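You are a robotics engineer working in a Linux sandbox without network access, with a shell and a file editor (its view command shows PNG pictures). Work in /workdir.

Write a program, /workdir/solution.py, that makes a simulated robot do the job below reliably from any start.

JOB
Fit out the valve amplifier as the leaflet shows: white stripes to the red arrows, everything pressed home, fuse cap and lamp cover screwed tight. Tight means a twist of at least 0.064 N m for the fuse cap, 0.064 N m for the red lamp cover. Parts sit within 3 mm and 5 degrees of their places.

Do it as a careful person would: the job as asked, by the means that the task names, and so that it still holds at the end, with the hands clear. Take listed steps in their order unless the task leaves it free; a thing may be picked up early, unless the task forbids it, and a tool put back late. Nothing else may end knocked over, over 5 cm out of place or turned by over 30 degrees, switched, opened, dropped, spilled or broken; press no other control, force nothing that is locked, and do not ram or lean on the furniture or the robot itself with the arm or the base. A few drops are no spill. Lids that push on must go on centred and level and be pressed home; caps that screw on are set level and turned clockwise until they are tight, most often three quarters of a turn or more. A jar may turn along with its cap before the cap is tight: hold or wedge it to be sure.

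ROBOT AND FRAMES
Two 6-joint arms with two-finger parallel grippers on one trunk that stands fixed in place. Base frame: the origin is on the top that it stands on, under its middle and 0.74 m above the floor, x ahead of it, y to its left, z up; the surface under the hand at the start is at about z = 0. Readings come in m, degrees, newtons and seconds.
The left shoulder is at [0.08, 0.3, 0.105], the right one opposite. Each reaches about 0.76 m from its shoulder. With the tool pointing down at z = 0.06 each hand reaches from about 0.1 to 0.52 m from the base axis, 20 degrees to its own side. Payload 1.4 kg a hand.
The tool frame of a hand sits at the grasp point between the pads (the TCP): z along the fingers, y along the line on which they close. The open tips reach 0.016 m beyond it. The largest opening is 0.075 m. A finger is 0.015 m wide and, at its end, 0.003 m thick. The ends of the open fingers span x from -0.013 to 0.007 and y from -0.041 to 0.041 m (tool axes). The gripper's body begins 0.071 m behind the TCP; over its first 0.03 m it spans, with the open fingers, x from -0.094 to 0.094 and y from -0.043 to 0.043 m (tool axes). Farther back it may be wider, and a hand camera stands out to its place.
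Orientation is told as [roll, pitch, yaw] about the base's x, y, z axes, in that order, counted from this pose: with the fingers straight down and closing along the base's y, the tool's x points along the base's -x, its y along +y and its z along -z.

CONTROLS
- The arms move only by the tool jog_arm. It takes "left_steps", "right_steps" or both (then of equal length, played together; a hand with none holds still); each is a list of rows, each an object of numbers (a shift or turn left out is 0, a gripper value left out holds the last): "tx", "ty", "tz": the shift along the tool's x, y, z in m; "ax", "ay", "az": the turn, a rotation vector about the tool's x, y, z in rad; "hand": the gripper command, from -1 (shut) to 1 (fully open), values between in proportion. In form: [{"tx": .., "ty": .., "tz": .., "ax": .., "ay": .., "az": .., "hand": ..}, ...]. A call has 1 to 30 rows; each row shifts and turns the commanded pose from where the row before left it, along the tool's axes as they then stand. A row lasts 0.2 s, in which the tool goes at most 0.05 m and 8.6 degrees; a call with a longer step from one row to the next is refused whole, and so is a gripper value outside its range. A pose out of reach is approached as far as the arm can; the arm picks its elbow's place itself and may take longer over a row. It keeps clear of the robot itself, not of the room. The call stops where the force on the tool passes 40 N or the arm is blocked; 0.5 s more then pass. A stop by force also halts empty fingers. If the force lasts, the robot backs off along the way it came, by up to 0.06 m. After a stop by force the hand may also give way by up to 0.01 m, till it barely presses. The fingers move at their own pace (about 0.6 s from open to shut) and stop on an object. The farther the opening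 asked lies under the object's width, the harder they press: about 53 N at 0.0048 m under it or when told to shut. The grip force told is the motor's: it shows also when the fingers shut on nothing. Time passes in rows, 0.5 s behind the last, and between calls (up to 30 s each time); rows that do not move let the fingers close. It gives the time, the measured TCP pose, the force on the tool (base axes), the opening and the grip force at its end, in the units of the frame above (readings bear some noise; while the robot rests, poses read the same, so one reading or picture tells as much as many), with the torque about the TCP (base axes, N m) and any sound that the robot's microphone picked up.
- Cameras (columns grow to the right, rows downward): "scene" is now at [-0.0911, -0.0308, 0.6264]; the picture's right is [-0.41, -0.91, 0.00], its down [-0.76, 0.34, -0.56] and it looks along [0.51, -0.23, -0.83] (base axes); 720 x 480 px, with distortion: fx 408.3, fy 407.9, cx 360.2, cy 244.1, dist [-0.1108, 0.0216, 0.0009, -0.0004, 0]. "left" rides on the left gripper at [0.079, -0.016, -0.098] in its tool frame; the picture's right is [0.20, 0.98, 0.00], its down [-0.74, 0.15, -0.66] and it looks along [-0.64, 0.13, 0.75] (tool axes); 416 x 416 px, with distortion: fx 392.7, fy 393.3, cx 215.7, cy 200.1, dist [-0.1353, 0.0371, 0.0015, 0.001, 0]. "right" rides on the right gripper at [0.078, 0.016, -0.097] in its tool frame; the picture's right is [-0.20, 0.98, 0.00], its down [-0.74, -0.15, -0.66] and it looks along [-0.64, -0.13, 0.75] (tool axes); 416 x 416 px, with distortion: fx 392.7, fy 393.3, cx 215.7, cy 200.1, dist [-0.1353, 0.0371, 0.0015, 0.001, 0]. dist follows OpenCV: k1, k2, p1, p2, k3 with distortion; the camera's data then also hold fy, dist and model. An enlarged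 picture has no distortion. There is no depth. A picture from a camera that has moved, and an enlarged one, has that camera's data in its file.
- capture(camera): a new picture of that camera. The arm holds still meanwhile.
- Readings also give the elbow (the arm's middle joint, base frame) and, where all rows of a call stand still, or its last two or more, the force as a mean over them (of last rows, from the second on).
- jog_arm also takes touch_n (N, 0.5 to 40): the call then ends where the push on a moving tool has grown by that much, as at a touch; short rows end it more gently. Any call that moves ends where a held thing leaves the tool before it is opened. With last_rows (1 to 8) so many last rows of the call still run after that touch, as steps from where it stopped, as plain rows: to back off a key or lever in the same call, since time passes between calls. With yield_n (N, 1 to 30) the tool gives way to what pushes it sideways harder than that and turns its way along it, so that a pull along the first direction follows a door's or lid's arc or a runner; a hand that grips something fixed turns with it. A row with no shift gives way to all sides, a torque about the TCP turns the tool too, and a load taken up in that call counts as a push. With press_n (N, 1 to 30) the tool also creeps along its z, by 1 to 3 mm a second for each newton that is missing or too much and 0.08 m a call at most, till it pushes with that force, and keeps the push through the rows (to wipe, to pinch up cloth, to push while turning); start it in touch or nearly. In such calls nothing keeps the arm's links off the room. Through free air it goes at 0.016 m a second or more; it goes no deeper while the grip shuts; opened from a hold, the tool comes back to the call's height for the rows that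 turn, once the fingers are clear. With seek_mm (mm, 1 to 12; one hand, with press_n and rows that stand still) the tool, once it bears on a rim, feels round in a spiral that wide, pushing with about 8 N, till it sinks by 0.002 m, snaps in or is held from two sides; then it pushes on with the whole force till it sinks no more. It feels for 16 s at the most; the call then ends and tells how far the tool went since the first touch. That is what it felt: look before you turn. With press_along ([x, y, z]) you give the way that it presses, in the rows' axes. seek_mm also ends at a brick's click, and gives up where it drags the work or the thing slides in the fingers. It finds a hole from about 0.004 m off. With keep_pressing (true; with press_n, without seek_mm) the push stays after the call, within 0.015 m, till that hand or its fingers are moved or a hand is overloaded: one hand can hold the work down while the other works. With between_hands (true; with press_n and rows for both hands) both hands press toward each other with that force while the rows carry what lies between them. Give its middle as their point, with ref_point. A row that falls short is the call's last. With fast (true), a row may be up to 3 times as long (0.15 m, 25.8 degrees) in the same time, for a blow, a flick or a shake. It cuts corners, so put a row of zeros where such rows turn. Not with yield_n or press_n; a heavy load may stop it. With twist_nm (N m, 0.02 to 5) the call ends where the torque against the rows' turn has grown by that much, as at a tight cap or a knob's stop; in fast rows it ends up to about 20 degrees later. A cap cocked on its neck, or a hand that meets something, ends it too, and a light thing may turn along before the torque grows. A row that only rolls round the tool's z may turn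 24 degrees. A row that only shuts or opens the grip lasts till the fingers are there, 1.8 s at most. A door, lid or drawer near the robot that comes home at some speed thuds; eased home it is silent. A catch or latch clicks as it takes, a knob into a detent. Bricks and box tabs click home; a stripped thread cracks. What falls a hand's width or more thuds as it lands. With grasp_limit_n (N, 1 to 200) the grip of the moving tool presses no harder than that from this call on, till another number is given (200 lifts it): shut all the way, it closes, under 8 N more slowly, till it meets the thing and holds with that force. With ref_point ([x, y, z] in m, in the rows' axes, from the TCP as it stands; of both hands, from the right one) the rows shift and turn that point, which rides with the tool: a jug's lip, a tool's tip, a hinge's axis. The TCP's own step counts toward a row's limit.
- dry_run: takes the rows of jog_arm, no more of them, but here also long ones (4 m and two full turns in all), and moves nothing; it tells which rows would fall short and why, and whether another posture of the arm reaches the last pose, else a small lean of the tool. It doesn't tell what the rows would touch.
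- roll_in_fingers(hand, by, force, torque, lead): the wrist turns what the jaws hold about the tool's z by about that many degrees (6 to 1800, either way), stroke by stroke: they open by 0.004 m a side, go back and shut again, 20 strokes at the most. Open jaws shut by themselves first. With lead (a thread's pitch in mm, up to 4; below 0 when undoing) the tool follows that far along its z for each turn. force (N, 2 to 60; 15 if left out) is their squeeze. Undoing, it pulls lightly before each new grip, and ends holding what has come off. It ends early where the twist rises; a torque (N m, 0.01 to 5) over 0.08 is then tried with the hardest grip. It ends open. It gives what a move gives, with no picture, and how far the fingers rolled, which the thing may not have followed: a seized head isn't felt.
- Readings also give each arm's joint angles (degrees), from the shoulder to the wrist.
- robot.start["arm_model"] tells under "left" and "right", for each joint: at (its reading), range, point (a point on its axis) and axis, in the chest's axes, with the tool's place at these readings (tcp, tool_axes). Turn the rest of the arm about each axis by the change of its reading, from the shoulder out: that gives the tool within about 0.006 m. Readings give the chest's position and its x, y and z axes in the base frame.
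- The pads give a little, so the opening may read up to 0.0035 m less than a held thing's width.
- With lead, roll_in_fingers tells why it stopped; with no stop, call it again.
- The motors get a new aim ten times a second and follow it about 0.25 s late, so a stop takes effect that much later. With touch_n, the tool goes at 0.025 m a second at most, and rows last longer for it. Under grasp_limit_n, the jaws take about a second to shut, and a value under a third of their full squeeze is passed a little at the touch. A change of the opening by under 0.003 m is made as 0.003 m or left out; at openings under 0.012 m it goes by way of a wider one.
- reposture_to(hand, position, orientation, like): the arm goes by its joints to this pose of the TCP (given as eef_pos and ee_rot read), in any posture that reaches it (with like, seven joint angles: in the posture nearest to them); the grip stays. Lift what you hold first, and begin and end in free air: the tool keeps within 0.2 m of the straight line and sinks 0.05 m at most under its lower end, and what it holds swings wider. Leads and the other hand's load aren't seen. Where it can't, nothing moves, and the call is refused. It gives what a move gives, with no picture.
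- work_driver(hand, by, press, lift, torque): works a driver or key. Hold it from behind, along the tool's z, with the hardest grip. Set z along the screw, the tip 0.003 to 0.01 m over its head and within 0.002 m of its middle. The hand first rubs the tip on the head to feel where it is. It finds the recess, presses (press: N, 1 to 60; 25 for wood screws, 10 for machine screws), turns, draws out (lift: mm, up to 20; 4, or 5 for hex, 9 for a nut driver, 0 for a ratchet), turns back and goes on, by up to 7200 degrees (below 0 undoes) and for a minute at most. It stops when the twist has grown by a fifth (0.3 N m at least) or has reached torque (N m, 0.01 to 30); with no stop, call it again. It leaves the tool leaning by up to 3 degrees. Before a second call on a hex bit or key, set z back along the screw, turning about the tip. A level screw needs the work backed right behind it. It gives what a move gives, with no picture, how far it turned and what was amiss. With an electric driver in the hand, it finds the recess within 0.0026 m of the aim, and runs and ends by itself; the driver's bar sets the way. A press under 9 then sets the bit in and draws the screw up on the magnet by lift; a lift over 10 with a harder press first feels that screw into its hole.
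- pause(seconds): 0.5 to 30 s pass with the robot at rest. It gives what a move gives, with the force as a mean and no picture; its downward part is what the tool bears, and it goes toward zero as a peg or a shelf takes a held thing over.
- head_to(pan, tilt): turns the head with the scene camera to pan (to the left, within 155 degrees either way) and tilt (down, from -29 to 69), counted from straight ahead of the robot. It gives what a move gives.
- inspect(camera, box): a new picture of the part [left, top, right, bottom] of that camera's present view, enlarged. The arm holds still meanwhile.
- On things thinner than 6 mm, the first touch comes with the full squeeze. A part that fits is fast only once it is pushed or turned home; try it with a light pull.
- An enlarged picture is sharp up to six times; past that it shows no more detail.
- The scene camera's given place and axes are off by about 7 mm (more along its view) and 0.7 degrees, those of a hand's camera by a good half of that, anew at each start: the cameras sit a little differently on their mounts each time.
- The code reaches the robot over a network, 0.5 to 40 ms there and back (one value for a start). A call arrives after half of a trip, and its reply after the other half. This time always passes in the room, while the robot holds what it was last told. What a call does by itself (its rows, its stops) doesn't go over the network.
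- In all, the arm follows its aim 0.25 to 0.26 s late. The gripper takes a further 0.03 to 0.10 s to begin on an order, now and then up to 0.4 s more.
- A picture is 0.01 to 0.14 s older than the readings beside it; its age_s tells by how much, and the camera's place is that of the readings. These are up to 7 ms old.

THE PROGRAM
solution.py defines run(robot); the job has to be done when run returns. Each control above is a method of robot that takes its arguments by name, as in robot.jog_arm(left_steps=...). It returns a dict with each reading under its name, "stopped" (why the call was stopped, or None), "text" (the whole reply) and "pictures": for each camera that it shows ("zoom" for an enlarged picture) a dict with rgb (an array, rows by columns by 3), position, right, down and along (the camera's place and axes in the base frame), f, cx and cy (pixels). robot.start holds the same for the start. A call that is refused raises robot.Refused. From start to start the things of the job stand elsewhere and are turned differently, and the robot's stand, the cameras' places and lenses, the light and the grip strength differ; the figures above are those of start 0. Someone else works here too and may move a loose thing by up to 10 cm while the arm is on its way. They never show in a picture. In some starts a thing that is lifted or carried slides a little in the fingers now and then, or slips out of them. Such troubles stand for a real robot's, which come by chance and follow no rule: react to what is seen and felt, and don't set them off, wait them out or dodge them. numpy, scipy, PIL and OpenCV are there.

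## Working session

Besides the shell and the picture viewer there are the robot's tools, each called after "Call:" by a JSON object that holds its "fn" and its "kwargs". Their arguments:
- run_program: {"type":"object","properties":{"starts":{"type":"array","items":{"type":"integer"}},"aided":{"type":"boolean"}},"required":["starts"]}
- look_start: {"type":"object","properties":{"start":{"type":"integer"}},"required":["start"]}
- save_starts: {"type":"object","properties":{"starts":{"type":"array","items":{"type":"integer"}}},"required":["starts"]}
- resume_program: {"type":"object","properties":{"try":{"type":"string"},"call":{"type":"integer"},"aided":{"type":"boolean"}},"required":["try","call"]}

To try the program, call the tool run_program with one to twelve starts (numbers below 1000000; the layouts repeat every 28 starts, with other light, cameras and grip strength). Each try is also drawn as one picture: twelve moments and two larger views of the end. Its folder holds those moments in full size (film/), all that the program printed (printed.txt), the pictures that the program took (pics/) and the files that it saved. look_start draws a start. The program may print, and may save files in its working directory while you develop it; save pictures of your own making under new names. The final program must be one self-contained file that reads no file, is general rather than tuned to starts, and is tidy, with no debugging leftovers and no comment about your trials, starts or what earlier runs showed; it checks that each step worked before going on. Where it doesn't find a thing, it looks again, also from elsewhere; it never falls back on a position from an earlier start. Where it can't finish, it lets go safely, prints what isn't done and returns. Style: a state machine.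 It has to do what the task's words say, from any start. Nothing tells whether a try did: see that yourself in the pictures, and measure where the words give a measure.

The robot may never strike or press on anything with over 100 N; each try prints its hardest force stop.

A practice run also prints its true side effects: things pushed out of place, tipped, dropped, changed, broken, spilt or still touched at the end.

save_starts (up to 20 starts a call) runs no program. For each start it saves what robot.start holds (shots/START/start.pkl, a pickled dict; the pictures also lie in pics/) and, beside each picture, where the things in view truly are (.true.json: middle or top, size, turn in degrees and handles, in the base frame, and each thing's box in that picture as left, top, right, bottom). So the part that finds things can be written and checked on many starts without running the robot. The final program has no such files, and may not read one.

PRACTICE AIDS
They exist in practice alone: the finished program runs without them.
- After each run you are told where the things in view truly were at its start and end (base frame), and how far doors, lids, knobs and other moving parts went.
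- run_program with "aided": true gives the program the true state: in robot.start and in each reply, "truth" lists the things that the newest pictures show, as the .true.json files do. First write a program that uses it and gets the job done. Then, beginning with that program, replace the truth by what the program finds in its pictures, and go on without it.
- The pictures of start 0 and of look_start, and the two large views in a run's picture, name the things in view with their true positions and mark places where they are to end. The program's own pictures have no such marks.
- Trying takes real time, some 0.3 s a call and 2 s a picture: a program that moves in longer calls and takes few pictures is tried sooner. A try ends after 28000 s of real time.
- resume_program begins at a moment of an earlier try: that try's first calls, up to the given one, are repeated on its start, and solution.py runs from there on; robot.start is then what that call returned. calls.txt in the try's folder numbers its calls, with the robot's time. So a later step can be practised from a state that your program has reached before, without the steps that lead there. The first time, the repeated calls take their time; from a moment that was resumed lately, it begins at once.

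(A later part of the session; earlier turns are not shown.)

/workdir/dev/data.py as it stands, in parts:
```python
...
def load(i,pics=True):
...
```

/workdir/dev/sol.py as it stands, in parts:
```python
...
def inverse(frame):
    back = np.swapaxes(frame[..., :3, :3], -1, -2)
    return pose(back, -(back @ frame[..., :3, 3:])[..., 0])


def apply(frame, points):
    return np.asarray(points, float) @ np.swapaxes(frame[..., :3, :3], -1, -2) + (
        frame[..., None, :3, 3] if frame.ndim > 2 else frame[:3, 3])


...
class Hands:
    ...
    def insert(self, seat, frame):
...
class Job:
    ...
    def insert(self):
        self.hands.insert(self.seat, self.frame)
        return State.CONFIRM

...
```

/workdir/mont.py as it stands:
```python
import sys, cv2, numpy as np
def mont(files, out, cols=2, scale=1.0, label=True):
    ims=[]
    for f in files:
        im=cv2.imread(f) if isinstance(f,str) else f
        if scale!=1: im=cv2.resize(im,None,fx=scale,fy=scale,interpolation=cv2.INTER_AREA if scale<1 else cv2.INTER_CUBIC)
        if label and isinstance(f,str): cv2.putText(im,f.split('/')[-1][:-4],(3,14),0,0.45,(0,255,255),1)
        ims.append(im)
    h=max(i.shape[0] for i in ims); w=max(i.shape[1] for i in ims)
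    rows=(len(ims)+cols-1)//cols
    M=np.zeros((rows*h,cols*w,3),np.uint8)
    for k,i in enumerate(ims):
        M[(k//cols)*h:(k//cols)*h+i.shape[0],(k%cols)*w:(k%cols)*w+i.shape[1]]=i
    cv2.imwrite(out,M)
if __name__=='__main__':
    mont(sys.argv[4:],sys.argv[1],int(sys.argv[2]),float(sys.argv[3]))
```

View /tmp/a.png

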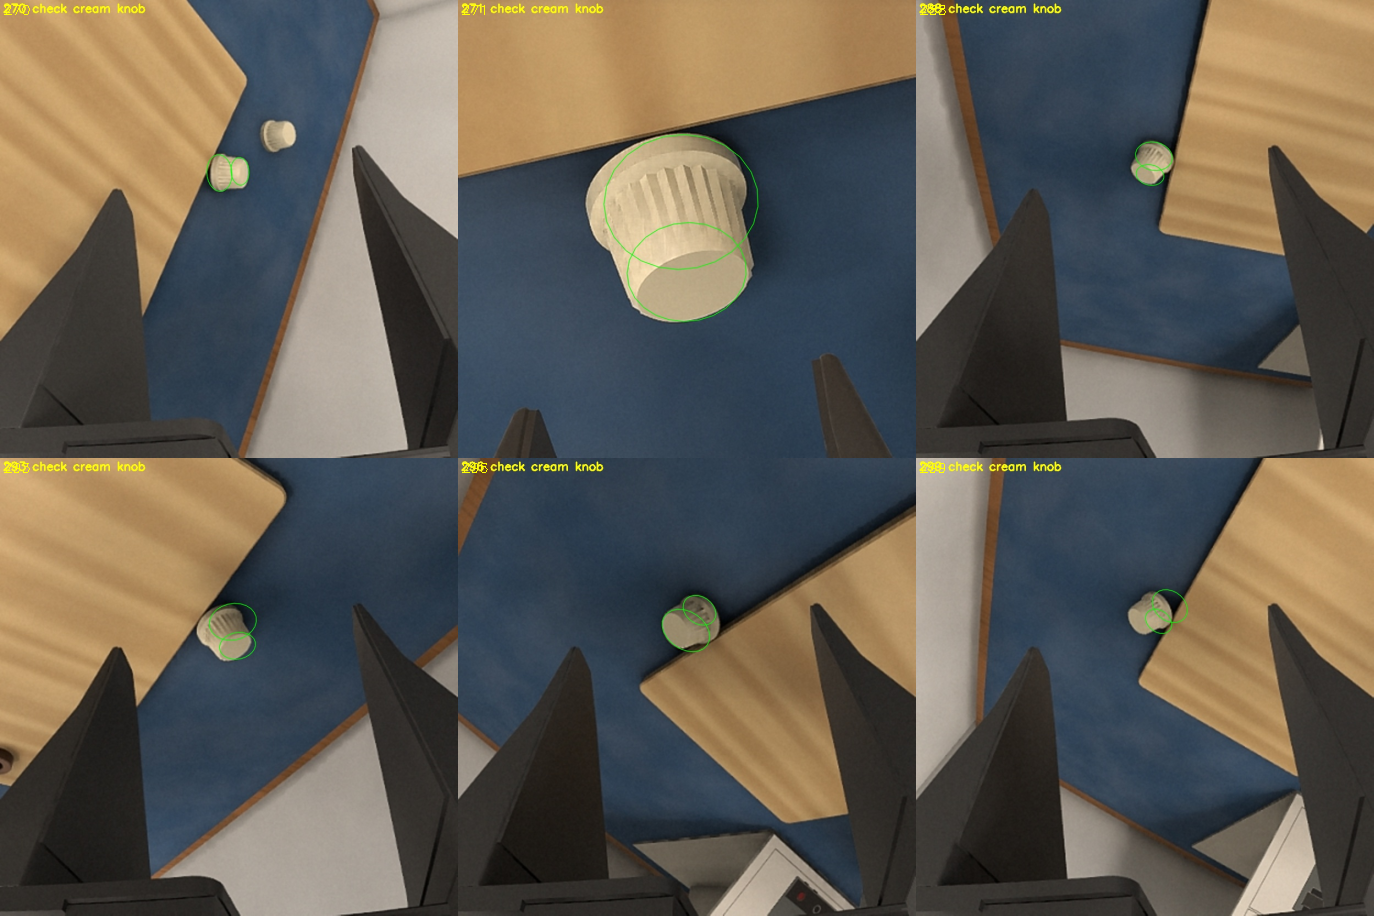

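```bash
cd /workdir; cat src/65_edges.py
```

```text
# ----------------------------------------------------------------------------
# Measuring a part exactly by its edges
# ----------------------------------------------------------------------------

@dataclass
class Contour:
    """What shows as edges: rims, the sides of opaque and of clear stretches, and bends where they form the outline.

    All are (height, radius) in mm; a bend is given as its number in the first opaque stretch.
    """

    opaque: list
    rims: list
    clear: tuple = ()
    bends: tuple = ()

    def edges(self, eye, spacing):
        """Points on the edges that show from a place in the part's frame, and the ways in which the edges run."""
        eye, points, runs = eye / MM, [], []
        for line in (*self.opaque, *self.clear):
            for (z0, r0), (z1, r1) in zip(line, line[1:]):
                slope = (r1 - r0) / (z1 - z0)
                cosine = (r0 + slope * (eye[2] - z0)) / np.hypot(*eye[:2])
                count = round((z1 - z0) * np.hypot(*unit(eye - z0 * UP)[:2]) / spacing / (1 + (line in self.clear)))
                for angle in heading(eye) + np.array([1, -1]) * np.arccos(cosine) if abs(cosine) < 1 else ():
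                    out, rise = np.array([np.cos(angle), np.sin(angle), 0]), (np.arange(count)[:, None] + 0.5) / max(count, 1) * (z1 - z0)
                    points.append((r0 + slope * rise) * out + (z0 + rise) * UP)
                    runs.append(np.tile(unit(slope * out + UP), (count, 1)))
        for (z, radius), bend in [(rim, 0) for rim in self.rims] + [(self.opaque[0][bend], bend) for bend in self.bends]:
            ring = circle(int(5 * radius / spacing))
            if bend:
                below, above = (ring @ eye - radius - (r - radius) / (h - z) * (eye[2] - z) for h, r in self.opaque[0][bend - 1:bend + 2:2])
                ring = ring[below * above < 0]
            points.append(radius * ring + z * UP)
            runs.append(np.cross(UP, ring))
        points, runs = np.concatenate(points), np.concatenate(runs)
        rays, shows = eye - points, np.ones(len(points), bool)
        nearest = -np.sum(points[:, :2] * rays[:, :2], 1) / np.sum(rays[:, :2] ** 2, 1)
        for heights, radii in map(np.transpose, self.opaque):
            levels = np.clip(heights, heights[0] + 0.01, heights[-1] - 0.01)
            shares = np.column_stack([nearest, (levels - points[:, 2:]) / (rays[:, 2:] + 1e-9)])
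            x, y, z = np.moveaxis(points[:, None] + shares[..., None] * rays[:, None], -1, 0)
            shows &= ~np.any((shares > 0) & (np.hypot(x, y) < np.interp(z, heights, radii, 0, 0) - 0.1), 1)
        return points[shows] * MM, runs[shows]


def valve_contour(base_top, micas, getter, glass):
    base, discs = [(14, 12.7), (15, 14.3), (base_top, 14.3)], [[(z - 0.3, 10.7), (z + 0.3, 10.7)] for z in micas]
    return Contour([base, *discs, getter], base + [getter[0]] + [(z, 10.7) for z in micas], [[(base_top, 12.8)] + glass])


CONTOURS = {
    TALL: valve_contour(32.4, (43.4, 80.5), [(92.8, 14), (97.4, 10.8), (99.4, 4)],
                        [(37, 16), (89.9, 15.9), (94.8, 14.3), (98.5, 9), (100, 3)]),
    RECTIFIER: valve_contour(36.5, (48, 92), [(104.2, 12), (108.7, 10.7), (111, 3)],
                             [(43.4, 14), (76.8, 19.3), (88, 16.5), (94.6, 13.1), (104, 12.8), (109, 10.8)]),
    SHORT: valve_contour(32.4, (44, 57.2), [(72, 10.3), (73.8, 7.5), (75.2, 3)], [(36.6, 13.7), (67.2, 13.8), (71.3, 12), (74.2, 7.7), (76, 3)]),
    CAPACITOR: Contour([[(14, 12.7), (15, 14.3), (28, 14.3)], [(28, 15.7), (29, 16.9), (80.3, 16.9), (82, 14.6)]],
                       [(14, 12.7), (15, 14.3), (28, 15.7), (29, 16.9), (82, 14.6), (82, 13.5)]),
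    SHIELD: Contour([[(0, 17.6), (7.3, 17.6), (9, 17.15), (67.9, 17.15), (70, 15.2)]],
                    [(0, 17.6), (0, 16.4), (67.9, 17.15), (70, 15.2), (70, 7.5)]),
    KNOB: Contour([[(0, 11.65), (3, 11.65)], [(3, 10.2), (16.2, 9.1), (17, 8.15)]], [(0, 11.65), (3, 11.65), (17, 8.15)]),
    COVER: Contour([[(0, 10.05), (11.8, 10.05), (12.6, 9.15), (20, 8.65), (24, 5.8), (25.6, 0.5)]], [(0, 10), (0, 7)], bends=(1, 3, 4)),
    CAP: Contour([[(0, 10.05), (16, 10.05), (18, 8.6)]], [(0, 10.05), (18, 8.6)]),
    BULB: Contour([[(0, 4.45), (14, 4.45)], [(14, 4.55), (22.5, 4.75), (26, 3.3)]], [(0, 4.45), (14, 4.55), (26, 3.3)]),
    FUSE: Contour([[(0, 3.15), (6, 3.15)], [(6, 2.95), (26, 2.95)], [(26, 3.15), (32, 3.15)]], [(0, 3.15), (6, 3.15), (26, 3.15), (32, 3.15)]),
    FUSE_IN_STAND: Contour([[(0, 9), (11.7, 9)], [(12, 2.95), (26, 2.95)], [(26, 3.15), (32, 3.15)]], [(0, 9), (11.7, 9), (26, 3.15), (32, 3.15)]),
    FUSE_POST: Contour([[(0, 9.5), (19.1, 9.5)], [(20, 6.55), (25.2, 6.55)]], [(19.1, 9.5), (20, 6.55), (25.2, 6.55), (25.2, 3.3)]),
    SOCKET: Contour([[(0, 16.05), (3.5, 16.05)]], [(3.5, 16.05)]),
    SHAFT: Contour([[(2, 3), (13, 3)]], [(2, 3), (13, 3)]),
    LAMP_POST: Contour([[(0, 9.5), (7, 9.5)], [(7, 6.6), (13, 6.6)]], [(6.8, 9.5), (13, 6.6), (13.5, 5.3)]),
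}


def edges_across(sight, pixels, normals, reach):
    """For each pixel, how far off along its normal the strongest edges lie, and how clear they are."""
    steps, along = np.arange(-int(reach) - 3, int(reach) + 4), normals[:, ::-1] * (1, -1)
    lines = np.mean([sample(sight.rgb, pixels[:, None] + steps[:, None] * normals[:, None] + side * along[:, None]) for side in (-1.2, 0, 1.2)], 0)
    slope = np.linalg.norm(lines[:, 2:] - lines[:, :-2], axis=-1)
    before, here, after = slope[:, :-2], slope[:, 1:-1], slope[:, 2:]
    clear = np.where((here > before) & (here >= after), np.tanh((here / np.sqrt(lines[:, 2:-2].mean(-1) + 10)) ** 2 / 3), 0)
    places = steps[2:-2] + 0.5 * (before - after) / np.minimum(before - 2 * here + after, -1e-6)
    best = np.argsort(-clear * np.exp(-0.5 * (steps[2:-2] / reach) ** 2), axis=1)[:, :6]
    return np.take_along_axis(places, best, 1), np.take_along_axis(clear, best, 1)


def fit_edges(sight, kind, frame, pivot, moves):
    """Fits a part to the edges in a picture; returns its frame and the share of its edges that are met.

    The moves are shifts and turns about the pivot by which it may well be off.
    """
    picture, total, scale = sight.picture, np.zeros(len(moves)), sight.picture.scale_at(pivot)
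    fine, chance = max(0.00015 / scale, 0.6), np.random.default_rng(0)

    def moved(offsets):
        return pose(place=pivot) @ from_step(offsets @ moves) @ pose(place=-pivot) @ frame

    for doubt in (1.0, 0.15):
        now = moved(total)
        local, runs = CONTOURS[kind].edges(apply(inverse(now), sight.eye), max(kind.radius / MM / 14, 0.4))
        points = apply(now, local)
        shows = sight.sees(points)
        if shows.sum() < 20:
            return frame, 0.0
        points, runs = points[shows], runs[shows] @ now[:3, :3].T
        pixels = picture.project(points)
        normals = unit(picture.project(points + 1e-4 * runs) - pixels)[:, ::-1] * (1, -1)
        shifts = moves[:, None, :3] + np.cross(moves[:, None, 3:], points - pivot)
        effects = np.sum((picture.project(points + 0.01 * shifts) - pixels) * normals, -1) / 0.01
        spread = doubt * np.percentile(np.linalg.norm(effects, axis=0), 80)
        places, clear = edges_across(sight, pixels, normals, 2.5 * spread + 3 * fine)
        offsets = doubt * chance.normal(size=(int(50 * doubt), len(moves))) * np.linspace(0, 1.5, int(50 * doubt))[:, None]
        for width in np.geomspace(max(0.4 * spread, 1.5 * fine), fine, 10):
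            votes = clear * np.exp(-0.5 * ((places - (offsets @ effects)[..., None]) / width) ** 2)
            weights = votes / (votes.sum(-1, keepdims=True) + 0.2) * 25 / len(points) / width ** 2
            normal = np.einsum("mn,in,jn->mij", weights.sum(-1), effects, effects) + np.eye(len(moves))
            offsets = np.linalg.solve(normal, ((weights * places).sum(-1) @ effects.T - total)[..., None])[..., 0]
        met = votes.max(-1).mean(1)
        best = np.argmax(met - 0.005 * np.sum((offsets + total) ** 2, 1))
        total = total + offsets[best]
    return moved(total), float(met[best]) * min(shows.mean() / 0.3, 1)


def fit_near(sight, kind, frame, pivot, moves, starts, judge=lambda *fit: fit):
    """The best fit from the frame itself and from some starts, which are given as multiples of the moves."""
    fits = []
    for offsets in [np.zeros(len(moves)), *starts]:
        step = offsets @ moves
        start = pose(place=pivot) @ from_step(step) @ pose(place=-pivot) @ frame
        fitted, met = judge(*fit_edges(sight, kind, start, pivot + step[:3], moves))
        fits.append((met - 0.03 * offsets.any(), fitted, met))
    return max(fits, key=lambda fit: fit[0])[1:]


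def end_on(sight, part, reach):
    """The moves that show if a camera looks along a long part from close by, which are mostly those across its view; else None."""
    ray = unit(part.middle - sight.eye)
    if part.kind.length > 0.05 and abs(ray @ part.frame[:3, 2]) > END_ON and sight.picture.scale_at(part.middle) < 0.0005:
        return np.array([reach, reach, 0.4 * reach, 1 * DEG, 1 * DEG, 0])[:, None] * np.kron(np.eye(2), along_axis(ray, ray)[:3, :3].T)
    return None


def base_share(sight, kind, frame):
    """How much a valve's base has its own colour, as far as it is in view."""
    if not kind.stripe:
        return 1.0
    points = apply(frame, np.linspace(*kind.stripe, 4)[:, None, None] * MM * UP + 0.0143 * circle(24))
    shows = sight.sees(points) & (circle(24) @ frame[:3, :3].T @ unit(sight.eye - points.mean((0, 1))) > 0.4)
    shares = sight.share(sight.picture.project(points), COLOURS.index(kind.look[3][2]))
    return (shares[shows].sum() + 3) / (shows.sum() + 3)


def refit(sight, bench, part, reach=0.003):
    """Fits a resting part anew, in each way of resting that is still in question; returns how surely it shows."""
    kind, fits = FUSE_IN_STAND if part.in_stand else part.kind, []
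    across = end_on(sight, part, reach) if part.examined else None
    starts = [bench.rested(part, way) for way in ((1,) if part.oriented or part.stands or across is not None else (1, -1))]
    if kind in STANDERS and not part.handled and not part.stands:
        starts.append(bench.stood(kind, part.middle))
    for foot, axis in starts:
        start, stands = along_axis(axis, foot), abs(axis[2]) > 0.8
        moves = np.diag([reach, reach, 0.0015, 1 * DEG, 1 * DEG, 0 if stands else reach / kind.length]) if across is None else across
        frame, met = fit_near(sight, kind, start, part.middle, moves, 1.8 * circle(4) @ np.eye(3, 6))
        if (part.examined or stands > part.stands) and met < part.kind.least:
            wider = fit_near(sight, kind, start, part.middle, moves, 3.6 * circle(10) @ np.eye(3, 6))[0]
            wider, better = fit_edges(sight, kind, wider, part.middle, moves)
            frame, met = (wider, better) if better > met + 0.03 else (frame, met)
        met *= 1 if part.examined else min(base_share(sight, kind, frame) / 0.3, 1)
        fits.append((met + 0.05 * stands, met, frame))
    fits.sort(key=lambda fit: -fit[0])
    _, met, frame = fits[0]
    if met > DOUBTFUL * part.kind.least:
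        part.move_to(frame[:3, 3], frame[:3, 2])
        part.oriented |= met > part.kind.least and (len(fits) > 1 and met - fits[1][1] > 0.12 or part.stands)
        study(sight, part)
    return met


def pinched(kind, grip):
    """How a part sits in the tool's frame once the pads have centred it and squared it up, and the height at which they hold it."""
    foot, axis = grip[:3, 3], grip[:3, 2].copy()
    crosswise = abs(axis[1]) < 0.6
    height = np.clip((np.array([0, 0, TIP_Z - 0.005]) - foot) @ axis, 0, kind.length) if crosswise else kind.length / 2
    pinch = (foot + height * axis) * (1, 0, 1)
    axis = unit(axis * (1, not crosswise, 1))
    return along_axis(axis, pinch - height * axis, grip[:3, 0]), height


def fit_held(sight, part, tool):
    """Fits a part between the fingers: as it was, as it has slid down, or anywhere near; returns the share of its edges that are met."""
    kind, squared = part.kind, pinched(part.kind, inverse(tool) @ part.frame)
    pinch, least, skew = apply(tool @ squared[0], squared[1] * UP), DOUBTFUL * kind.least, 4 * DEG if kind.length > 0.05 else 10 * DEG
    pads, across = tool[:3, 1], abs(unit(part.middle - sight.eye) @ part.frame[:3, 2]) > END_ON
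    down = unit(pads * pads[2] - UP)
    ways = np.kron(np.eye(2), [np.cross(pads, down), pads, down])
    still = np.array([0.0008, 0.0004, 0.0008, 0.7 * DEG, 1 * DEG, 0.7 * DEG])[:, None] * ways
    slid = np.array([0.0012, 0.0005, 0.003, 1.5 * DEG, 2 * DEG, 1.5 * DEG])[:, None] * ways
    loose = np.array([0.003, 0.0005, 0.003, 1.5 * DEG, 5 * DEG, 1.5 * DEG])[:, None] * ways
    if across:
        still[3::2] = slid[3::2] = loose[3::2] = 0
        still[:3, :3] -= 0.7 * np.outer(still[:3, :3] @ part.frame[:3, 2], part.frame[:3, 2])

    def likely(frame, met):
        grip = inverse(tool) @ frame
        square, height = pinched(kind, grip)
        off = np.linalg.norm(apply(grip, height * UP) - apply(square, height * UP)) > 0.003 or grip[:3, 2] @ square[:3, 2] < np.cos(skew)
        return (part.frame, min(met, 0.6 * kind.least)) if off else (frame, met)

    frame, met = likely(*fit_edges(sight, kind, part.frame, pinch, still))
    lower, near = np.outer((1.5, 3), np.eye(6)[2]), 1.8 * np.vstack([np.eye(6)[::2], -np.eye(6)[::2]])
    far = np.array([(x, 0, z, 0, turn, 0) for x, z, turn in itertools.product((-3, 0, 3), (-3, 0, 3), (-4, 0, 4))])
    for moves, starts, gain in ((slid, lower, 0.05), (loose, near, 0.12), (loose, far, 0.05)):
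        if starts is not far or met < least:
            other, better = fit_near(sight, kind, tool @ squared[0], pinch, moves, starts, likely)
            if better > max(met + gain + 0.1 * across, least):
                frame, met = other, better
    if met > least:
        part.move_to(frame[:3, 3], frame[:3, 2])
    return met
```

```bash
cd /workdir; sed -n 745,800p runs/040_start43/log.txt | grep -v "hover miss\|push \|twist" | cut -c1-200; rm -f /tmp/a.png; grep -B1 "TROUBLE in approach" runs/040_start{43,39}/log.txt | grep check
```

```text
1514    ! jog_arm stopped in row 5 (right hand): the held thing left the tool; the commanded pose is now the measured one
1517 screw cpu 1.2 
1517 choose cpu 5.6 === cream knob at [-160.2 -205.     8.7] stands 1 may_seat 1 cost 0.5 right
1527    check #179 q 0.75 moved [-1.1 -0.   0.2] stripe 0 or 1 
1530    check #180 q 0.01 moved [0. 0. 0.] stripe 0 or 1 
1530 TROUBLE in approach : the cream knob does not show from above the hold
1530 recover cpu 0.0 
1530 search cpu 0.0 [] unseen 314
1530 choose cpu 0.0 
1534 check_chassis cpu 0.1 
1534 choose cpu 5.5 === cream knob at [  80.5 -241.2   16.1] stands 1 may_seat 1 cost 0.7 right
1543    check #181 q 0.81 moved [ 1.  -1.1 -0.6] stripe 0 or 1 
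1546    check #182 q 0.85 moved [ 0.6  1.4 -0. ] stripe 0 or 1 
1546    level -0.9 -> [-0.   0.   0.8]
1546 approach cpu 1.0 
1551    settled in 3.8 s [-0.2  0.  -1.9]
1552    take w 18.0 miss [-0.3 -0.1 -2. ] F [-1.   0.5  1.1] toolz [ 13.3  -0.2 -99.1] lean 8
1553    inhand #183 q 0.90 reg 0 stripe 1 d [-0.  -0.3  0.1] [-0.2 -0.4  0. ] foot [  76.9 -239.6   37.1] 
1553 grasp cpu 0.4 
1559 carry cpu 1.2 -> SEAT [-63.5 150.   59. ] toolz [ -9.7  10.7 -98.9]
1559    inhand #184 q 0.77 reg 10 stripe 1 d [0.3 0.4 0.2] [-0.1 -0.2  0. ] foot [-63.  149.7  84. ] 
1559    holder [-64.5 150.7  55.5] d [-1.   0.7  0. ]
1570    slide [ 0.6  0.8 -0. ] -> False foot [-61.4 153.2  69.7] aim [-64.5 150.7  59. ]
1570    inhand #185 q 0.73 reg 9 stripe 1 d [-0.3 -0.1 -0.9] [-0.1  0.  -0. ] foot [-60.5 152.6  68.5] 
1570    holder [-64.5 150.7  55.5] d [0. 0. 0.]
1579    slide [ 0.6  0.8 -0. ] -> True foot [-65.5 151.9  59.6] aim [-64.5 150.7  59. ]
1583    ! jog_arm heard: snap
1586 insert cpu 0.9 
1586    CONFIRM #186 cream knob q 0.89 d [-0.   0.2 -0.1] tilt 0.3  
1586 confirm cpu 0.3 
1586 choose cpu 4.1 === cream knob at [-161.3 -205.     8.9] stands 1 may_seat 1 cost 0.6 right
1600    check #187 q 0.01 moved [0. 0. 0.] stripe 0 or 1 
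1600    GIVE UP cream knob [-161.3 -205.     8.9]
1600 TROUBLE in approach : no cream knob shows where it was expected
1600 recover cpu 0.0 
1600 search cpu 0.0 [] unseen 383
1600 choose cpu 7.6 === cream knob at [ 209.7 -418.8    9. ] stands 1 may_seat 1 cost 1.6 right
1611    check #188 q 0.68 moved [ 0.1  0.2 -0.3] stripe 0 or 1 
1614    check #189 q 0.86 moved [ 0.7 -0.6  0.7] stripe 0 or 1 
1614    level 1.0 -> [ 0.  -0.  -0.8]
1614 approach cpu 0.8 
1617    take w 17.4 miss [0.1 0.4 1.7] F [-1.2  1.2  0.4] toolz [ 37.6 -37.9 -84.6] lean 32
runs/040_start43/log.txt- 520    check #59 q 0.13 moved [0. 0. 0.] stripe 0 or 1 
runs/040_start43/log.txt-1530    check #180 q 0.01 moved [0. 0. 0.] stripe 0 or 1 
runs/040_start39/log.txt- 399    check #41 q 0.26 moved [0. 0. 0.] stripe 0 or 1 
```

```bash
cd /workdir; ls shots | tr '\n' ' '; ls shots/9 shots/9/pics; python3 - <<'E'
import json,glob
for i in range(28):
    seen=set()
    for f in glob.glob(f'/workdir/shots/{i}/pics/*.true.json'):
        d=json.load(open(f))
        d=d if isinstance(d,list) else d.get('things',d)
        for t in d:
            k=(t['name'],tuple(t.get('centre',())))
            if k in seen: continue
            seen.add(k)
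            tl=t.get('tilt')
            if tl is not None and t['name'] in('cream knob','fuse cap','red lamp cover','pilot bulb','valve shield','blue capacitor','short valve','tall valve','rectifier valve') and (4<tl<80 or 100<tl<176): print(i,t['name'],t['centre'],tl)
E
```

```text
0 1 10 11 12 13 14 15 16 17 18 19 2 20 21 22 23 24 25 26 27 3 4 5 6 7 8 9 shots/9:
pics
start.pkl

shots/9/pics:
000_left.json
000_left.png
000_left.true.json
000_right.json
000_right.png
000_right.true.json
000_scene.json
000_scene.png
000_scene.true.json
4 red lamp cover [0.341, -0.298, 0.013] 72
```

```bash
cd /workdir; python3 - <<'E'
import json,glob,pickle,numpy as np
for f in glob.glob(f'/workdir/shots/9/pics/*.true.json'):
    d=json.load(open(f)); 
    for t in (d if isinstance(d,list) else d.get('things',d)):
        if 'knob' in t['name'] or 'chassis' in t['name']: print(f[-20:],t)
import sys; sys.path.insert(0,'dev')
from rec import *
LAY=pickle.load(open('/workdir/dev/layouts.pkl','rb'))
d=LAY[9]
for n,f in d['parts']:
    if 'knob' in n: print(apply(inverse(d['chassis']),f[:3,3])*1000,f[:3,2])
for k in (10,50,100,200,260):
    d=pickle.load(open('runs/040_start37/m/%03d.pkl'%k,'rb'))
    print(k,[(np.round(apply(inverse(d['chassis']),f[:3,3])*1000),round(q,2)) for n,f,q,_ in d['parts'] if 'knob' in n])
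E
ls runs | grep -E "start(9|37)$"; cat runs/040_start37/printed.txt | tail -5; cat /tmp/w/where.py
```

```text
/000_scene.true.json {'name': 'cream knob', 'centre': [0.145, -0.216, 0.009], 'size': [0.023, 0.023, 0.017], 'yaw': -39.0, 'tilt': 0, 'foot_top_z': [0.0, 0.017], 'box': [378, 302, 391, 317]}
/000_scene.true.json {'name': 'cream knob', 'centre': [0.471, -0.592, 0.009], 'size': [0.023, 0.023, 0.017], 'yaw': -14.0, 'tilt': 0, 'foot_top_z': [0.0, 0.017], 'box': [444, 134, 454, 144]}
/000_right.true.json {'name': 'cream knob', 'centre': [0.145, -0.216, 0.009], 'size': [0.023, 0.023, 0.017], 'yaw': -39.0, 'tilt': 0, 'foot_top_z': [0.0, 0.017]}
/000_right.true.json {'name': 'cream knob', 'centre': [0.471, -0.592, 0.009], 'size': [0.023, 0.023, 0.017], 'yaw': -14.0, 'tilt': 0, 'foot_top_z': [0.0, 0.017], 'box': [200, 337, 221, 360]}
s/000_left.true.json {'name': 'cream knob', 'centre': [0.145, -0.216, 0.009], 'size': [0.023, 0.023, 0.017], 'yaw': -39.0, 'tilt': 0, 'foot_top_z': [0.0, 0.017]}
s/000_left.true.json {'name': 'cream knob', 'centre': [0.471, -0.592, 0.009], 'size': [0.023, 0.023, 0.017], 'yaw': -14.0, 'tilt': 0, 'foot_top_z': [0.0, 0.017]}
[-195.5  -38.     0.5] [0. 0. 1.]
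[ 130.5 -414.     0.5] [0. 0. 1.]
[-101.5 -306.     8.5] [0. 0. 1.]
[  73.5 -383.     3.5] [0. 0. 1.]
10 [(array([ -96., -311.,    8.]), 0.8), (array([-199.,  -40.,   -0.]), 0.78), (array([ 136., -415.,   -0.]), 0.74), (array([  75., -396.,   -1.]), 0.58)]
50 [(array([ -96., -311.,    8.]), 0.8), (array([-199.,  -40.,   -0.]), 0.78), (array([ 136., -415.,   -0.]), 0.74), (array([  75., -396.,   -1.]), 0.58)]
100 [(array([ -96., -311.,    8.]), 0.8), (array([-199.,  -40.,   -0.]), 0.78), (array([ 136., -415.,   -0.]), 0.74), (array([  75., -396.,   -1.]), 0.58)]
200 [(array([ -96., -311.,    8.]), 0.8), (array([-199.,  -40.,   -0.]), 0.78), (array([ 133., -417.,   -1.]), 0.74), (array([  78., -387.,    2.]), 0.58)]
260 [(array([-197.,  -41.,    0.]), 0.78), (array([ 133., -417.,   -1.]), 0.74), (array([  78., -387.,    2.]), 0.58)]
016_start9
018_start9
022_start9
024_start9
025_start9
026_start9
039_start9
040_start37
approach: no cream knob shows where it was expected
approach: the cream knob does not show from above the hold
approach: no cream knob shows where it was expected
approach: no cream knob shows where it was expected
Not done: step 8, a cream knob.
import sys,json,glob; sys.path.insert(0,'/workdir/dev')
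from data import *
run,out=sys.argv[1],[]; P=np.array(eval(sys.argv[2])); first=int(sys.argv[3]); 
for f in sorted(glob.glob(f'/workdir/runs/{run}/pics/*.json')):
    if 'true' in f or int(f.split('/')[-1][:3])<first: continue
    j=json.load(open(f)); j['rgb']=cv2.imread(f[:-4]+'png')
    if j['rgb'] is None: continue
    try: p=Picture('x',j)
    except Exception as e: continue
    px=p.project(P)
    if p.holds(px,5):
        im=p.rgb.copy(); cv2.circle(im,tuple(np.round(px).astype(int)),int(.05/p.scale_at(P)),(0,255,0),1); im=cv2.resize(im,(380,380*im.shape[0]//im.shape[1])); cv2.putText(im,f.split('/')[-1][:-5],(3,14),0,.5,(0,255,255)); out.append(im)
print(len(out)); mont(out[:int(sys.argv[4])],'/tmp/a.png',4)
```

```bash
cd /workdir; sed -n 915,1000p runs/040_start31/log.txt | grep -v "twist" | cut -c1-200; echo; sed -n 835,925p runs/040_start50/log.txt | grep -v "twist" | cut -c1-200
```

```text
1981 grasp cpu 0.3 
1986 carry cpu 1.1 -> stand [-157.1   81.6    0. ] toolz [ 50.2 -13.9 -85.4]
1986    inhand #215 q 0.79 reg 0 stripe 1 d [ 1.  -0.1  0.4] [-0.1 -0.1  0. ] foot [-157.2   85.6   21.9] err [0.5 0.5 1.9] tyaw -109/-105 ttilt 1
1991 set_down cpu 0.3 
1991 choose cpu 1.4 === fuse cap at [-157.1   81.6    9. ] stands 1 may_seat 1 cost 0.6 right
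1994    check #216 q 0.67 moved [ 1.1  5.1 -0.3] stripe 0 or 1 err [ 0.4 -0.3 -0.3] tyaw -109/-105 ttilt 0
1994    level -0.3 -> [-0.  -0.   0.2]
1994 approach cpu 0.3 
1999    settled in 3.8 s [0.5 0.5 0.6]
2000    take w 18.8 miss [0.4 0.5 0.5] F [-2.   0.   0.7] toolz [ 13.8  -3.6 -99. ] lean 8
2001    inhand #217 q 0.74 reg 8 stripe 1 d [ 0.1 -0.8  0.5] [-0.6  0.1 -0. ] foot [-159.   90.   34.] err [ 0.6 -0.9  0. ] tyaw -109/-105 ttilt 1
2001 grasp cpu 0.3 
2004 carry cpu 0.3 -> SEAT [-63.7 -86.   78. ] toolz [  9.5 -11.8 -98.8]
2004    inhand #218 q 0.68 reg 0 stripe 1 d [-0.5 -0.5  0.2] [-0.2  0.2 -0. ] foot [-60.2 -83.6 112.8] err [ 1.2 -1.6 -1.2] tyaw -141/-137 ttilt 1
2004    holder [-63.4 -86.   55.5] d [ 0.3 -0.   0. ]
2005    inhand #219 q 0.68 reg 0 stripe 1 d [0.6 0.3 0.2] [-0.  -0.1  0. ] foot [-60.9 -84.  112.2] err [ 0.6 -2.  -1.8] tyaw -141/-137 ttilt 0
2005    holder [-63.6 -87.1  55.5] d [-0.2 -1.1  0. ]
2006    inhand #220 q 0.67 reg 0 stripe 1 d [-0.   0.1 -0.1] [-0.   0.1 -0. ] foot [-60.9 -84.4 112.1] err [ 1.5 -2.4 -1.9] tyaw -141/-137 ttilt 0
2006    holder [-63.5 -87.   55.5] d [0.1 0.1 0. ]
2012    hover miss [-0.6  0.5  0.6]
2019    hover miss [1.3 0.9 2. ]
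2021    stir 3.1 from [-63.5 -86.3  79.5] F [1.3 1.1 4.5]
2029    push 8.0 foot [-64.  -83.6  79.5] F [ 0.6 -0.8  6.1]
2029    lower -> True foot [-64.  -83.6  79.5] aim [-63.5 -87.   78. ]
2032 insert cpu 1.2 
2032    CONFIRM #221 fuse cap q 0.18 d [ 1.2  0.7 -1.1] tilt 0.1 err [-1.2 -6.   0. ] tyaw -149/-137 ttilt 27 
2032 confirm cpu 0.3 
2034    CONFIRM #222 fuse cap q 0.18 d [ 0.8  0.4 -1.2] tilt 1.1 err [-1.2 -6.   0. ] tyaw -149/-137 ttilt 27 
2034 TROUBLE in look_again : the fuse cap does not show in its seat
2034    GIVE UP fuse cap [-63.5 -87.   87. ]
2034 recover cpu 0.0 
2037 search cpu 1.0 [('fuse cap', 1)] unseen 466
2040 search cpu 1.0 [('fuse cap', 1)] unseen 368
2042 search cpu 0.8 [('fuse cap', 1)] unseen 325
2049 search cpu 0.4 [('fuse cap', 1)] unseen 311
2051 search cpu 0.3 [('fuse cap', 1)] unseen 280
2053 search cpu 1.7 [('fuse cap', 1)] unseen 259
2057 search cpu 0.5 [('fuse cap', 1)] unseen 190
2059    GIVE UP fuse cap [-60.2 -69.7  65. ]
2059 search cpu 3.7 [('fuse cap', 1)] unseen 248
2069 search cpu 1.4 [] unseen 198
2069 search cpu 0.0 [] unseen 198
2069 choose cpu 0.0 
2074 check_chassis cpu 0.2 
2074 choose cpu 4.1 === fuse cap at [ -51.5 -172.4   65.5] stands 0 may_seat 0 cost 9.7 right
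2081    check #223 q 0.28 moved [0. 0. 0.] stripe 0 or 0 err [  8.4 -91.7 -21.5] tyaw -149/178 ttilt 27
2081    GIVE UP fuse cap [ -51.5 -172.4   65.5]
2081 TROUBLE in approach : no fuse cap shows where it was expected
2081 recover cpu 0.0 
2090 search cpu 0.6 [('fuse cap', 1)] unseen 209
2091 search cpu 0.9 [] unseen 189
2091 search cpu 0.0 [] unseen 189
2091 choose cpu 1.6 === fuse cap at [-65.4 -72.1  64.5] stands 1 may_seat 1 cost 1.0 right
2096    check #224 q 0.29 moved [0. 0. 0.] stripe 0 or 1 err [ -2.7   9.  -22.5] tyaw -149/180 ttilt 27
2096    GIVE UP fuse cap [-65.4 -72.1  64.5]
2096 TROUBLE in approach : no fuse cap shows where it was expected
2096 recover cpu 0.0 
2104    GIVE UP fuse cap [ -45.4 -104.3   63.7]
2104 search cpu 1.9 [('fuse cap', 1)] unseen 288
2112 search cpu 2.0 [('fuse cap', 1)] unseen 211
2115    GIVE UP red lamp cover [-188.  -211.     8.6]
2115 search cpu 1.1 [('red lamp cover', 1), ('fuse cap', 1)] unseen 327
2118 search cpu 0.7 [('fuse cap', 1)] unseen 222
2120 search cpu 0.4 [('fuse cap', 1)] unseen 188
2120 search cpu 0.4 [('fuse cap', 1)] unseen 90
2120 choose cpu 0.0 
2125 check_chassis cpu 0.2 
2125 choose cpu 1.5 === red lamp cover at [-188.3 -211.6    9. ] stands 0 may_seat 1 cost 4.8 right
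2129    check #225 q 0.92 moved [ 1.7  0.6 -0. ] stripe 0 or 1 err [ 1.  -3.1 -0. ] tyaw 41/41 ttilt 95
2132    check #226 q 0.70 moved [-1.4  1.3  0.6] stripe 0 or 1 err [-0.5 -1.6  0.5] tyaw 41/41 ttilt 95
2132    level -0.2 -> [ 0.  -0.   0.2]
2132 approach cpu 0.9 
2137    settled in 3.8 s [ 0.3 -0.1  1.3]
2138    take w 18.3 miss [-0.1  0.6  0.7] F [-0.1  0.2  1.2] toolz [ -6.6  -5.8 -99.6] lean 90
2139    inhand #227 q 0.54 reg 0 stripe 1 d [-0.  -0.1  0.2] [0.3 0.1 0. ] foot [-193.7 -211.8   45.7] err [-0.  -0.3  0.5] tyaw 57/41 ttilt 95
2139 grasp cpu 0.5 
2144 carry cpu 0.2 -> lay [-162.2 -237.4   10.9] toolz [  7.1   4.8 -99.6]
2144    inhand #228 q 0.51 reg 0 stripe 1 d [0.1 0.2 0.7] [0.1 0.5 0. ] foot [-161.3 -232.8   32.9] err [-1.4 -2.5 -0.1] tyaw -126/-149 ttilt 96
2145    inhand #229 q 0.51 reg 0 stripe 1 d [-0.1  0.  -0.1] [0.1 0.2 0. ] foot [-161.3 -235.1   32.8] err [-1.4 -2.6  0.7] tyaw -127/-150 ttilt 96
2150 set_down cpu 1.0 
2150 choose cpu 1.5 === red lamp cover at [-172.9 -244.     9.8] stands 0 may_seat 1 cost 2.7 right
2153    check #230 q 0.64 moved [ 3.7  0.8 -0.7] stripe 0 or 1 err [-1.  -2.6  1.4] tyaw -71/-152 ttilt 94
2155    check #231 q 0.89 moved [-0.4  0.3 -1. ] stripe 0 or 1 err [-1.4 -2.3  0.3] tyaw -71/-152 ttilt 94
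2155    level -1.4 -> [-0.  -0.   1.1]
2155 approach cpu 0.9 
2160    settled in 3.8 s [ 0.2 -0.3  1. ]

1642 carry cpu 1.0 -> stand [-170.1  100.     0. ] toolz [ 53.5   0.  -84.5]
1642    inhand #209 q 0.78 reg 0 stripe 1 d [ 0.3 -0.3 -0.1] [-0. -0.  0.] foot [-169.8  101.    20.9] 
1647 set_down cpu 0.4 
1647 choose cpu 1.6 === fuse cap at [-170.1  100.     9. ] stands 1 may_seat 1 cost 0.5 right
1650    check #210 q 0.68 moved [ 0.1 -0.1 -0.2] stripe 0 or 1 
1650    level -0.2 -> [-0.  -0.   0.2]
1650 approach cpu 0.4 
1653    take w 18.2 miss [ 0.  -0.7 -0.4] F [-0.3  0.3  1.2] toolz [ 14.6   0.2 -98.9] lean 8
1654    inhand #211 q 0.72 reg 0 stripe 1 d [0.4 0.  0.9] [ 0.2 -0.8 -0. ] foot [-175.    97.4   33.7] 
1654 grasp cpu 0.4 
1657 carry cpu 0.2 -> SEAT [-63.7 -86.   78. ] toolz [ 11.   -9.6 -98.9]
1657    inhand #212 q 0.62 reg 0 stripe 1 d [ 0.2  0.1 -0.1] [-0.1 -0.3  0. ] foot [-65.6 -86.2 107.8] 
1657    holder [-63.5 -86.   55.5] d [ 0.2 -0.   0. ]
1663    hover miss [0.6 0.6 0.5]
1667    hover miss [0.  0.  0.4]
1669    stir 3.1 from [-63.7 -85.4  79.3] F [-1.2 -1.   0.5]
1677    push 8.0 foot [-65.1 -85.4  78.9] F [0.5 0.7 8.3]
1677    lower -> True foot [-65.1 -85.4  78.9] aim [-63.5 -86.   78. ]
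1680 insert cpu 0.5 
1680    CONFIRM #213 fuse cap q 0.32 d [-1.1  0.8 -2.8] tilt 1.0  
1680 confirm cpu 0.2 
1682    CONFIRM #214 fuse cap q 0.30 d [-0.6  3.3 -2.1] tilt 1.2  
1682 TROUBLE in look_again : the fuse cap does not show in its seat
1682    GIVE UP fuse cap [-63.5 -86.   87. ]
1682 recover cpu 0.0 
1688 search cpu 3.0 [('fuse cap', 1)] unseen 484
1694 search cpu 0.3 [('fuse cap', 1)] unseen 418
1700 search cpu 1.2 [('fuse cap', 1)] unseen 373
1704 search cpu 1.1 [('fuse cap', 1)] unseen 335
1710 search cpu 0.3 [('fuse cap', 1)] unseen 246
1713 search cpu 0.5 [('fuse cap', 1)] unseen 185
1719 search cpu 0.4 [('fuse cap', 1)] unseen 143
1724 search cpu 0.6 [('fuse cap', 1)] unseen 111
1726 search cpu 0.3 [('fuse cap', 1)] unseen 97
1727 search cpu 0.3 [('fuse cap', 1)] unseen 95
1727 search cpu 0.1 [] unseen 80
1727 choose cpu 0.0 
1731 check_chassis cpu 0.1 
1731 choose cpu 1.3 === fuse cap at [-63.5 -86.   87. ] stands 1 may_seat 1 cost 0.5 right
1735    check #215 q 0.32 moved [0. 0. 0.] stripe 0 or 1 
1735 approach cpu 0.5 
1739    take w 18.2 miss [ 1.5 -1.8 -0.2] F [ 1.5 -0.4  0.9] toolz [ 10.1  -9.6 -99. ] lean 8
1740    inhand #216 q 0.66 reg 0 stripe 1 d [-0.9  0.6 -0.3] [0.  1.2 0. ] foot [-63.1 -86.9  99. ] 
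1740 grasp cpu 0.4 
1741 carry cpu 0.1 -> SEAT [-63.7 -86.   78. ] toolz [  9.1 -10.  -99.1]
1741    inhand #217 q 0.65 reg 0 stripe 1 d [-0.5  0.3 -0.2] [0.  0.3 0. ] foot [-64.1 -86.4 107.7] 
1741    holder [-63.7 -86.6  55.5] d [-0.  -0.6  0. ]
1747    hover miss [ 0.1 -0.1  0.2]
1753    hover miss [0.2 0.3 0.4]
1755    stir 3.1 from [-64.3 -86.4  79.5] F [ 1.4 -0.8  4.7]
1762    push 8.0 foot [-66.7 -86.2  79.1] F [ 1.8 -0.3  6.5]
1762    lower -> True foot [-66.7 -86.2  79.1] aim [-63.7 -86.6  78. ]
1765 insert cpu 0.5 
1765    CONFIRM #218 fuse cap q 0.28 d [-3.7 -0.1 -1.3] tilt 1.5  
1765 confirm cpu 0.3 
1765 choose cpu 0.0 
1770    CONFIRM #219 fuse cap q 0.20 d [-3.3  1.4  2.1] tilt 1.2  
1840 screw cpu 1.2 
1840 choose cpu 2.6 === red lamp cover at [ 276.7 -292.2    5.2] stands 0 may_seat 1 cost 10.3 right
1846    check #220 q 0.87 moved [-0.8  1.2  2.3] stripe 0 or 1 
1851    check #221 q 0.79 moved [ 1.5  0.5 -1.4] stripe 0 or 1 
1851    level -3.7 -> [-0.  0.  3.]
1851 approach cpu 3.2 
1859    settled in 3.8 s [-0.3  1.3  0.1]
1860    take w 26.3 miss [0.3 1.1 0.1] F [ 0.3 -0.8  1.6] toolz [ 67.9 -15.1 -71.9] lean 76
1861    inhand #222 q 0.82 reg 0 stripe 1 d [-4.1 -1.  -1. ] [-1.3  1.5 -0. ] foot [ 256.9 -292.8   28.9] 
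1861 grasp cpu 0.4 
1864 carry cpu 0.1 -> lay [-267.7 -353.9   10.9] toolz [ -2.4 -62.  -78.5]
1864    inhand #223 q 0.76 reg 0 stripe 1 d [ 0.3  0.1 -0.4] [-0.4  0.  -0. ] foot [-268.  -351.6   30. ] 
1869 set_down cpu 0.4 
1869 choose cpu 1.5 === red lamp cover at [-256.7 -348.     9.8] stands 0 may_seat 1 cost 2.8 right
1873    check #224 q 0.85 moved [-2.9  0.1  1.4] stripe 0 or 1 
1876    check #225 q 0.85 moved [0.3 3.5 1.9] stripe 0 or 1 
```

```bash
cd /workdir; rm -f /tmp/a.png; python3 mont.py /tmp/a.png 4 0.45 runs/040_start31/m/{220,221,222}.jpg runs/040_start50/m/{212,213,214,218,219}.jpg; cat /tmp/w/t5.py; python3 /tmp/w/t5.py 2>&1 | tail -70
```

```text
import glob,re,sys
import numpy as np
V=lambda s:np.array([float(x) for x in s.split()])
for f in sorted(glob.glob('/workdir/runs/0[34][0-9]_start*/log.txt')):
    kind=None; on=False
    for l in open(f):
        m=re.search(r'=== (.*?) at',l)
        if m: kind=m[1]; on=False
        if '-> SEAT' in l and kind in('fuse cap','red lamp cover'): on=True; o=[]; err=hd=None
        if not on: continue
        m=re.search(r'inhand.*err \[(.*?)\]',l)
        if m: err=V(m[1])
        m=re.search(r'holder \[(.*?)\]',l)
        if m: hd=V(m[1])[:2]-((-63.7,-86) if kind=='fuse cap' else (-63.7,-148))
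        m=re.search(r'stir .* from \[(.*?)\]',l)
        if m: o.append('s%.1f'%V(m[1])[2])
        m=re.search(r'lower -> (\w+) foot \[(.*?)\] aim \[(.*?)\]',l)
        if m: o.append('%s z%.1f off%s'%(m[1][0],V(m[2])[2],np.round(V(m[2])-V(m[3]),1)[:2]))
        m=re.search(r'CONFIRM.* q (\S+) .*?(ttilt \S+)?\s*$',l)
        if m or 'TROUBLE' in l:
            print(f.split('/')[3].replace('start',''),kind[:4],'err',err,'hold',None if hd is None else np.round(hd,1),' '.join(o),m and m[1],m and m[2]); on=False
034_0 red  err None hold [ 1.2 -2.5] s67.1 T z67.2 off[-0.9  0.2] 0.69 None
034_0 fuse err None hold [ 0.7 -1.7] s76.9 T z76.6 off[ 0.5 -0.8] 0.52 None
034_1 red  err [-0.8  1.2 -0.3] hold [-1.6  0.9] s68.9 T z65.9 off[0.2 0.1] 0.67 ttilt 0
034_1 fuse err [ 1.3  1.  -0.9] hold [-0.2  0. ] s79.7 s80.8 F z83.9 off[-3.3  3.1] s79.5 s80.3 F z80.8 off[-2.6  3.2] s79.6 s82.3 F z83.5 off[-3.8  2.6] s79.7 s80.7 F z81.2 off[-2.3  3.5] s79.9 T z79.9 off[-0.7  3.7] 0.16 ttilt 33
034_2 fuse err None hold [-0.2  0. ] s76.7 T z75.8 off[-1.4 -0.1] 0.58 None
034_2 red  err None hold [0.1 0.4] s68.9 s69.0 F z68.9 off[-0.2 -0.5] s69.5 s69.1 F z69.2 off[ 0.  -0.6] s69.4 s69.4 F z69.1 off[ 0.1 -1.5] s69.3 s69.4 F z69.2 off[ 0.4 -1. ] s69.2 s68.8 F z69.2 off[ 0.6 -0.1] None None
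034_2 red  err None hold [ 0.6 -0.1] s69.1 s68.5 F z68.5 off[ 0.6 -1.3] s68.7 s68.1 T z67.9 off[ 0.6 -0.2] 0.69 None
034_4 fuse err None hold [-1.3  0.4] s78.9 T z75.6 off[2.2 0.4] 0.61 None
034_4 red  err None hold [-0.6 -0.7] s76.1 s72.3 F z72.5 off[-2.  -0.8] s79.9 s75.0 s75.5 F z75.3 off[-1.7  2.3] s80.0 s74.6 s75.4 F z75.5 off[-1.9  1.5] s80.0 s75.2 s75.5 F z75.4 off[-2.   2.1] s79.9 s74.9 s75.4 F z75.3 off[-2.   1.8] None None
034_4 red  err None hold [-0.1 -1.7] s68.3 T z65.4 off[-0.5  0.5] 0.67 None
039_1 fuse err None hold [ 0.6 -0.1] s79.8 T z76.8 off[ 0.3 -0.5] 0.51 None
039_1 red  err [-1.8  0.2  2.8] hold [-0.1  0.2] s68.3 s68.3 F z68.1 off[-2.3 -0.1] None None
039_10 fuse err None hold [-0.1  0.2] s79.6 T z76.7 off[ 1.3 -1.8] 0.59 None
039_10 red  err None hold None  None None
039_4 fuse err None hold [-0.1  0.2] s77.0 T z76.4 off[0.7 0. ] 0.63 None
039_4 red  err None hold [-1.1 -1.3] s66.5 T z66.3 off[-0.2  0.1] 0.72 None
040_31 fuse err [ 1.5 -2.4 -1.9] hold [ 0.2 -1. ] s79.5 T z79.5 off[-0.5  3.4] 0.18 ttilt 27
040_31 red  err [ 1.4 -2.7 -1. ] hold [ 0.6 -1.4] s65.8 T z64.3 off[0.3 0.3] 0.77 ttilt 0
040_33 fuse err None hold [0.1 0.2] s79.7 T z76.8 off[ 1.2 -0.6] 0.62 None
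040_33 red  err None hold [ 0.1 -0.5] s65.3 T z65.0 off[ 0.4 -0.3] 0.79 None
040_37 fuse err None hold [ 0.5 -0.2] s86.6 s87.3 F z87.2 off[-4.7  2.5] s79.1 T z78.6 off[-0.4 -0.7] 0.63 None
040_37 red  err None hold [ 2.4 -2.6] s65.8 T z64.6 off[ 0.2 -0.8] 0.71 None
040_39 fuse err None hold [-1.   0.4] s76.9 T z76.2 off[0.7 1.1] 0.60 None
040_39 red  err None hold [-1.6  1.3] s67.6 T z66.9 off[-0.5 -1.7] 0.78 None
040_40 fuse err None hold [0.3 0.2] s79.8 T z76.6 off[0.3 0.6] 0.68 None
040_40 red  err None hold [-1.1 -0.1] s67.7 T z64.5 off[-1.3  1.5] 0.81 None
040_43 fuse err None hold [0.  0.1] s79.8 T z76.7 off[ 1.4 -0.2] 0.58 None
040_43 red  err None hold [ 1.  -1.2] s65.5 T z65.3 off[ 0.3 -0.8] 0.74 None
040_50 fuse err None hold [0.2 0. ] s79.3 T z78.9 off[-1.6  0.6] 0.32 None
040_50 fuse err None hold [ 0.  -0.6] s79.5 T z79.1 off[-3.   0.4] 0.28 None
040_50 red  err None hold [ 0.3 -1.2] s67.7 T z67.3 off[-3.1 -0.5] 0.76 None
```

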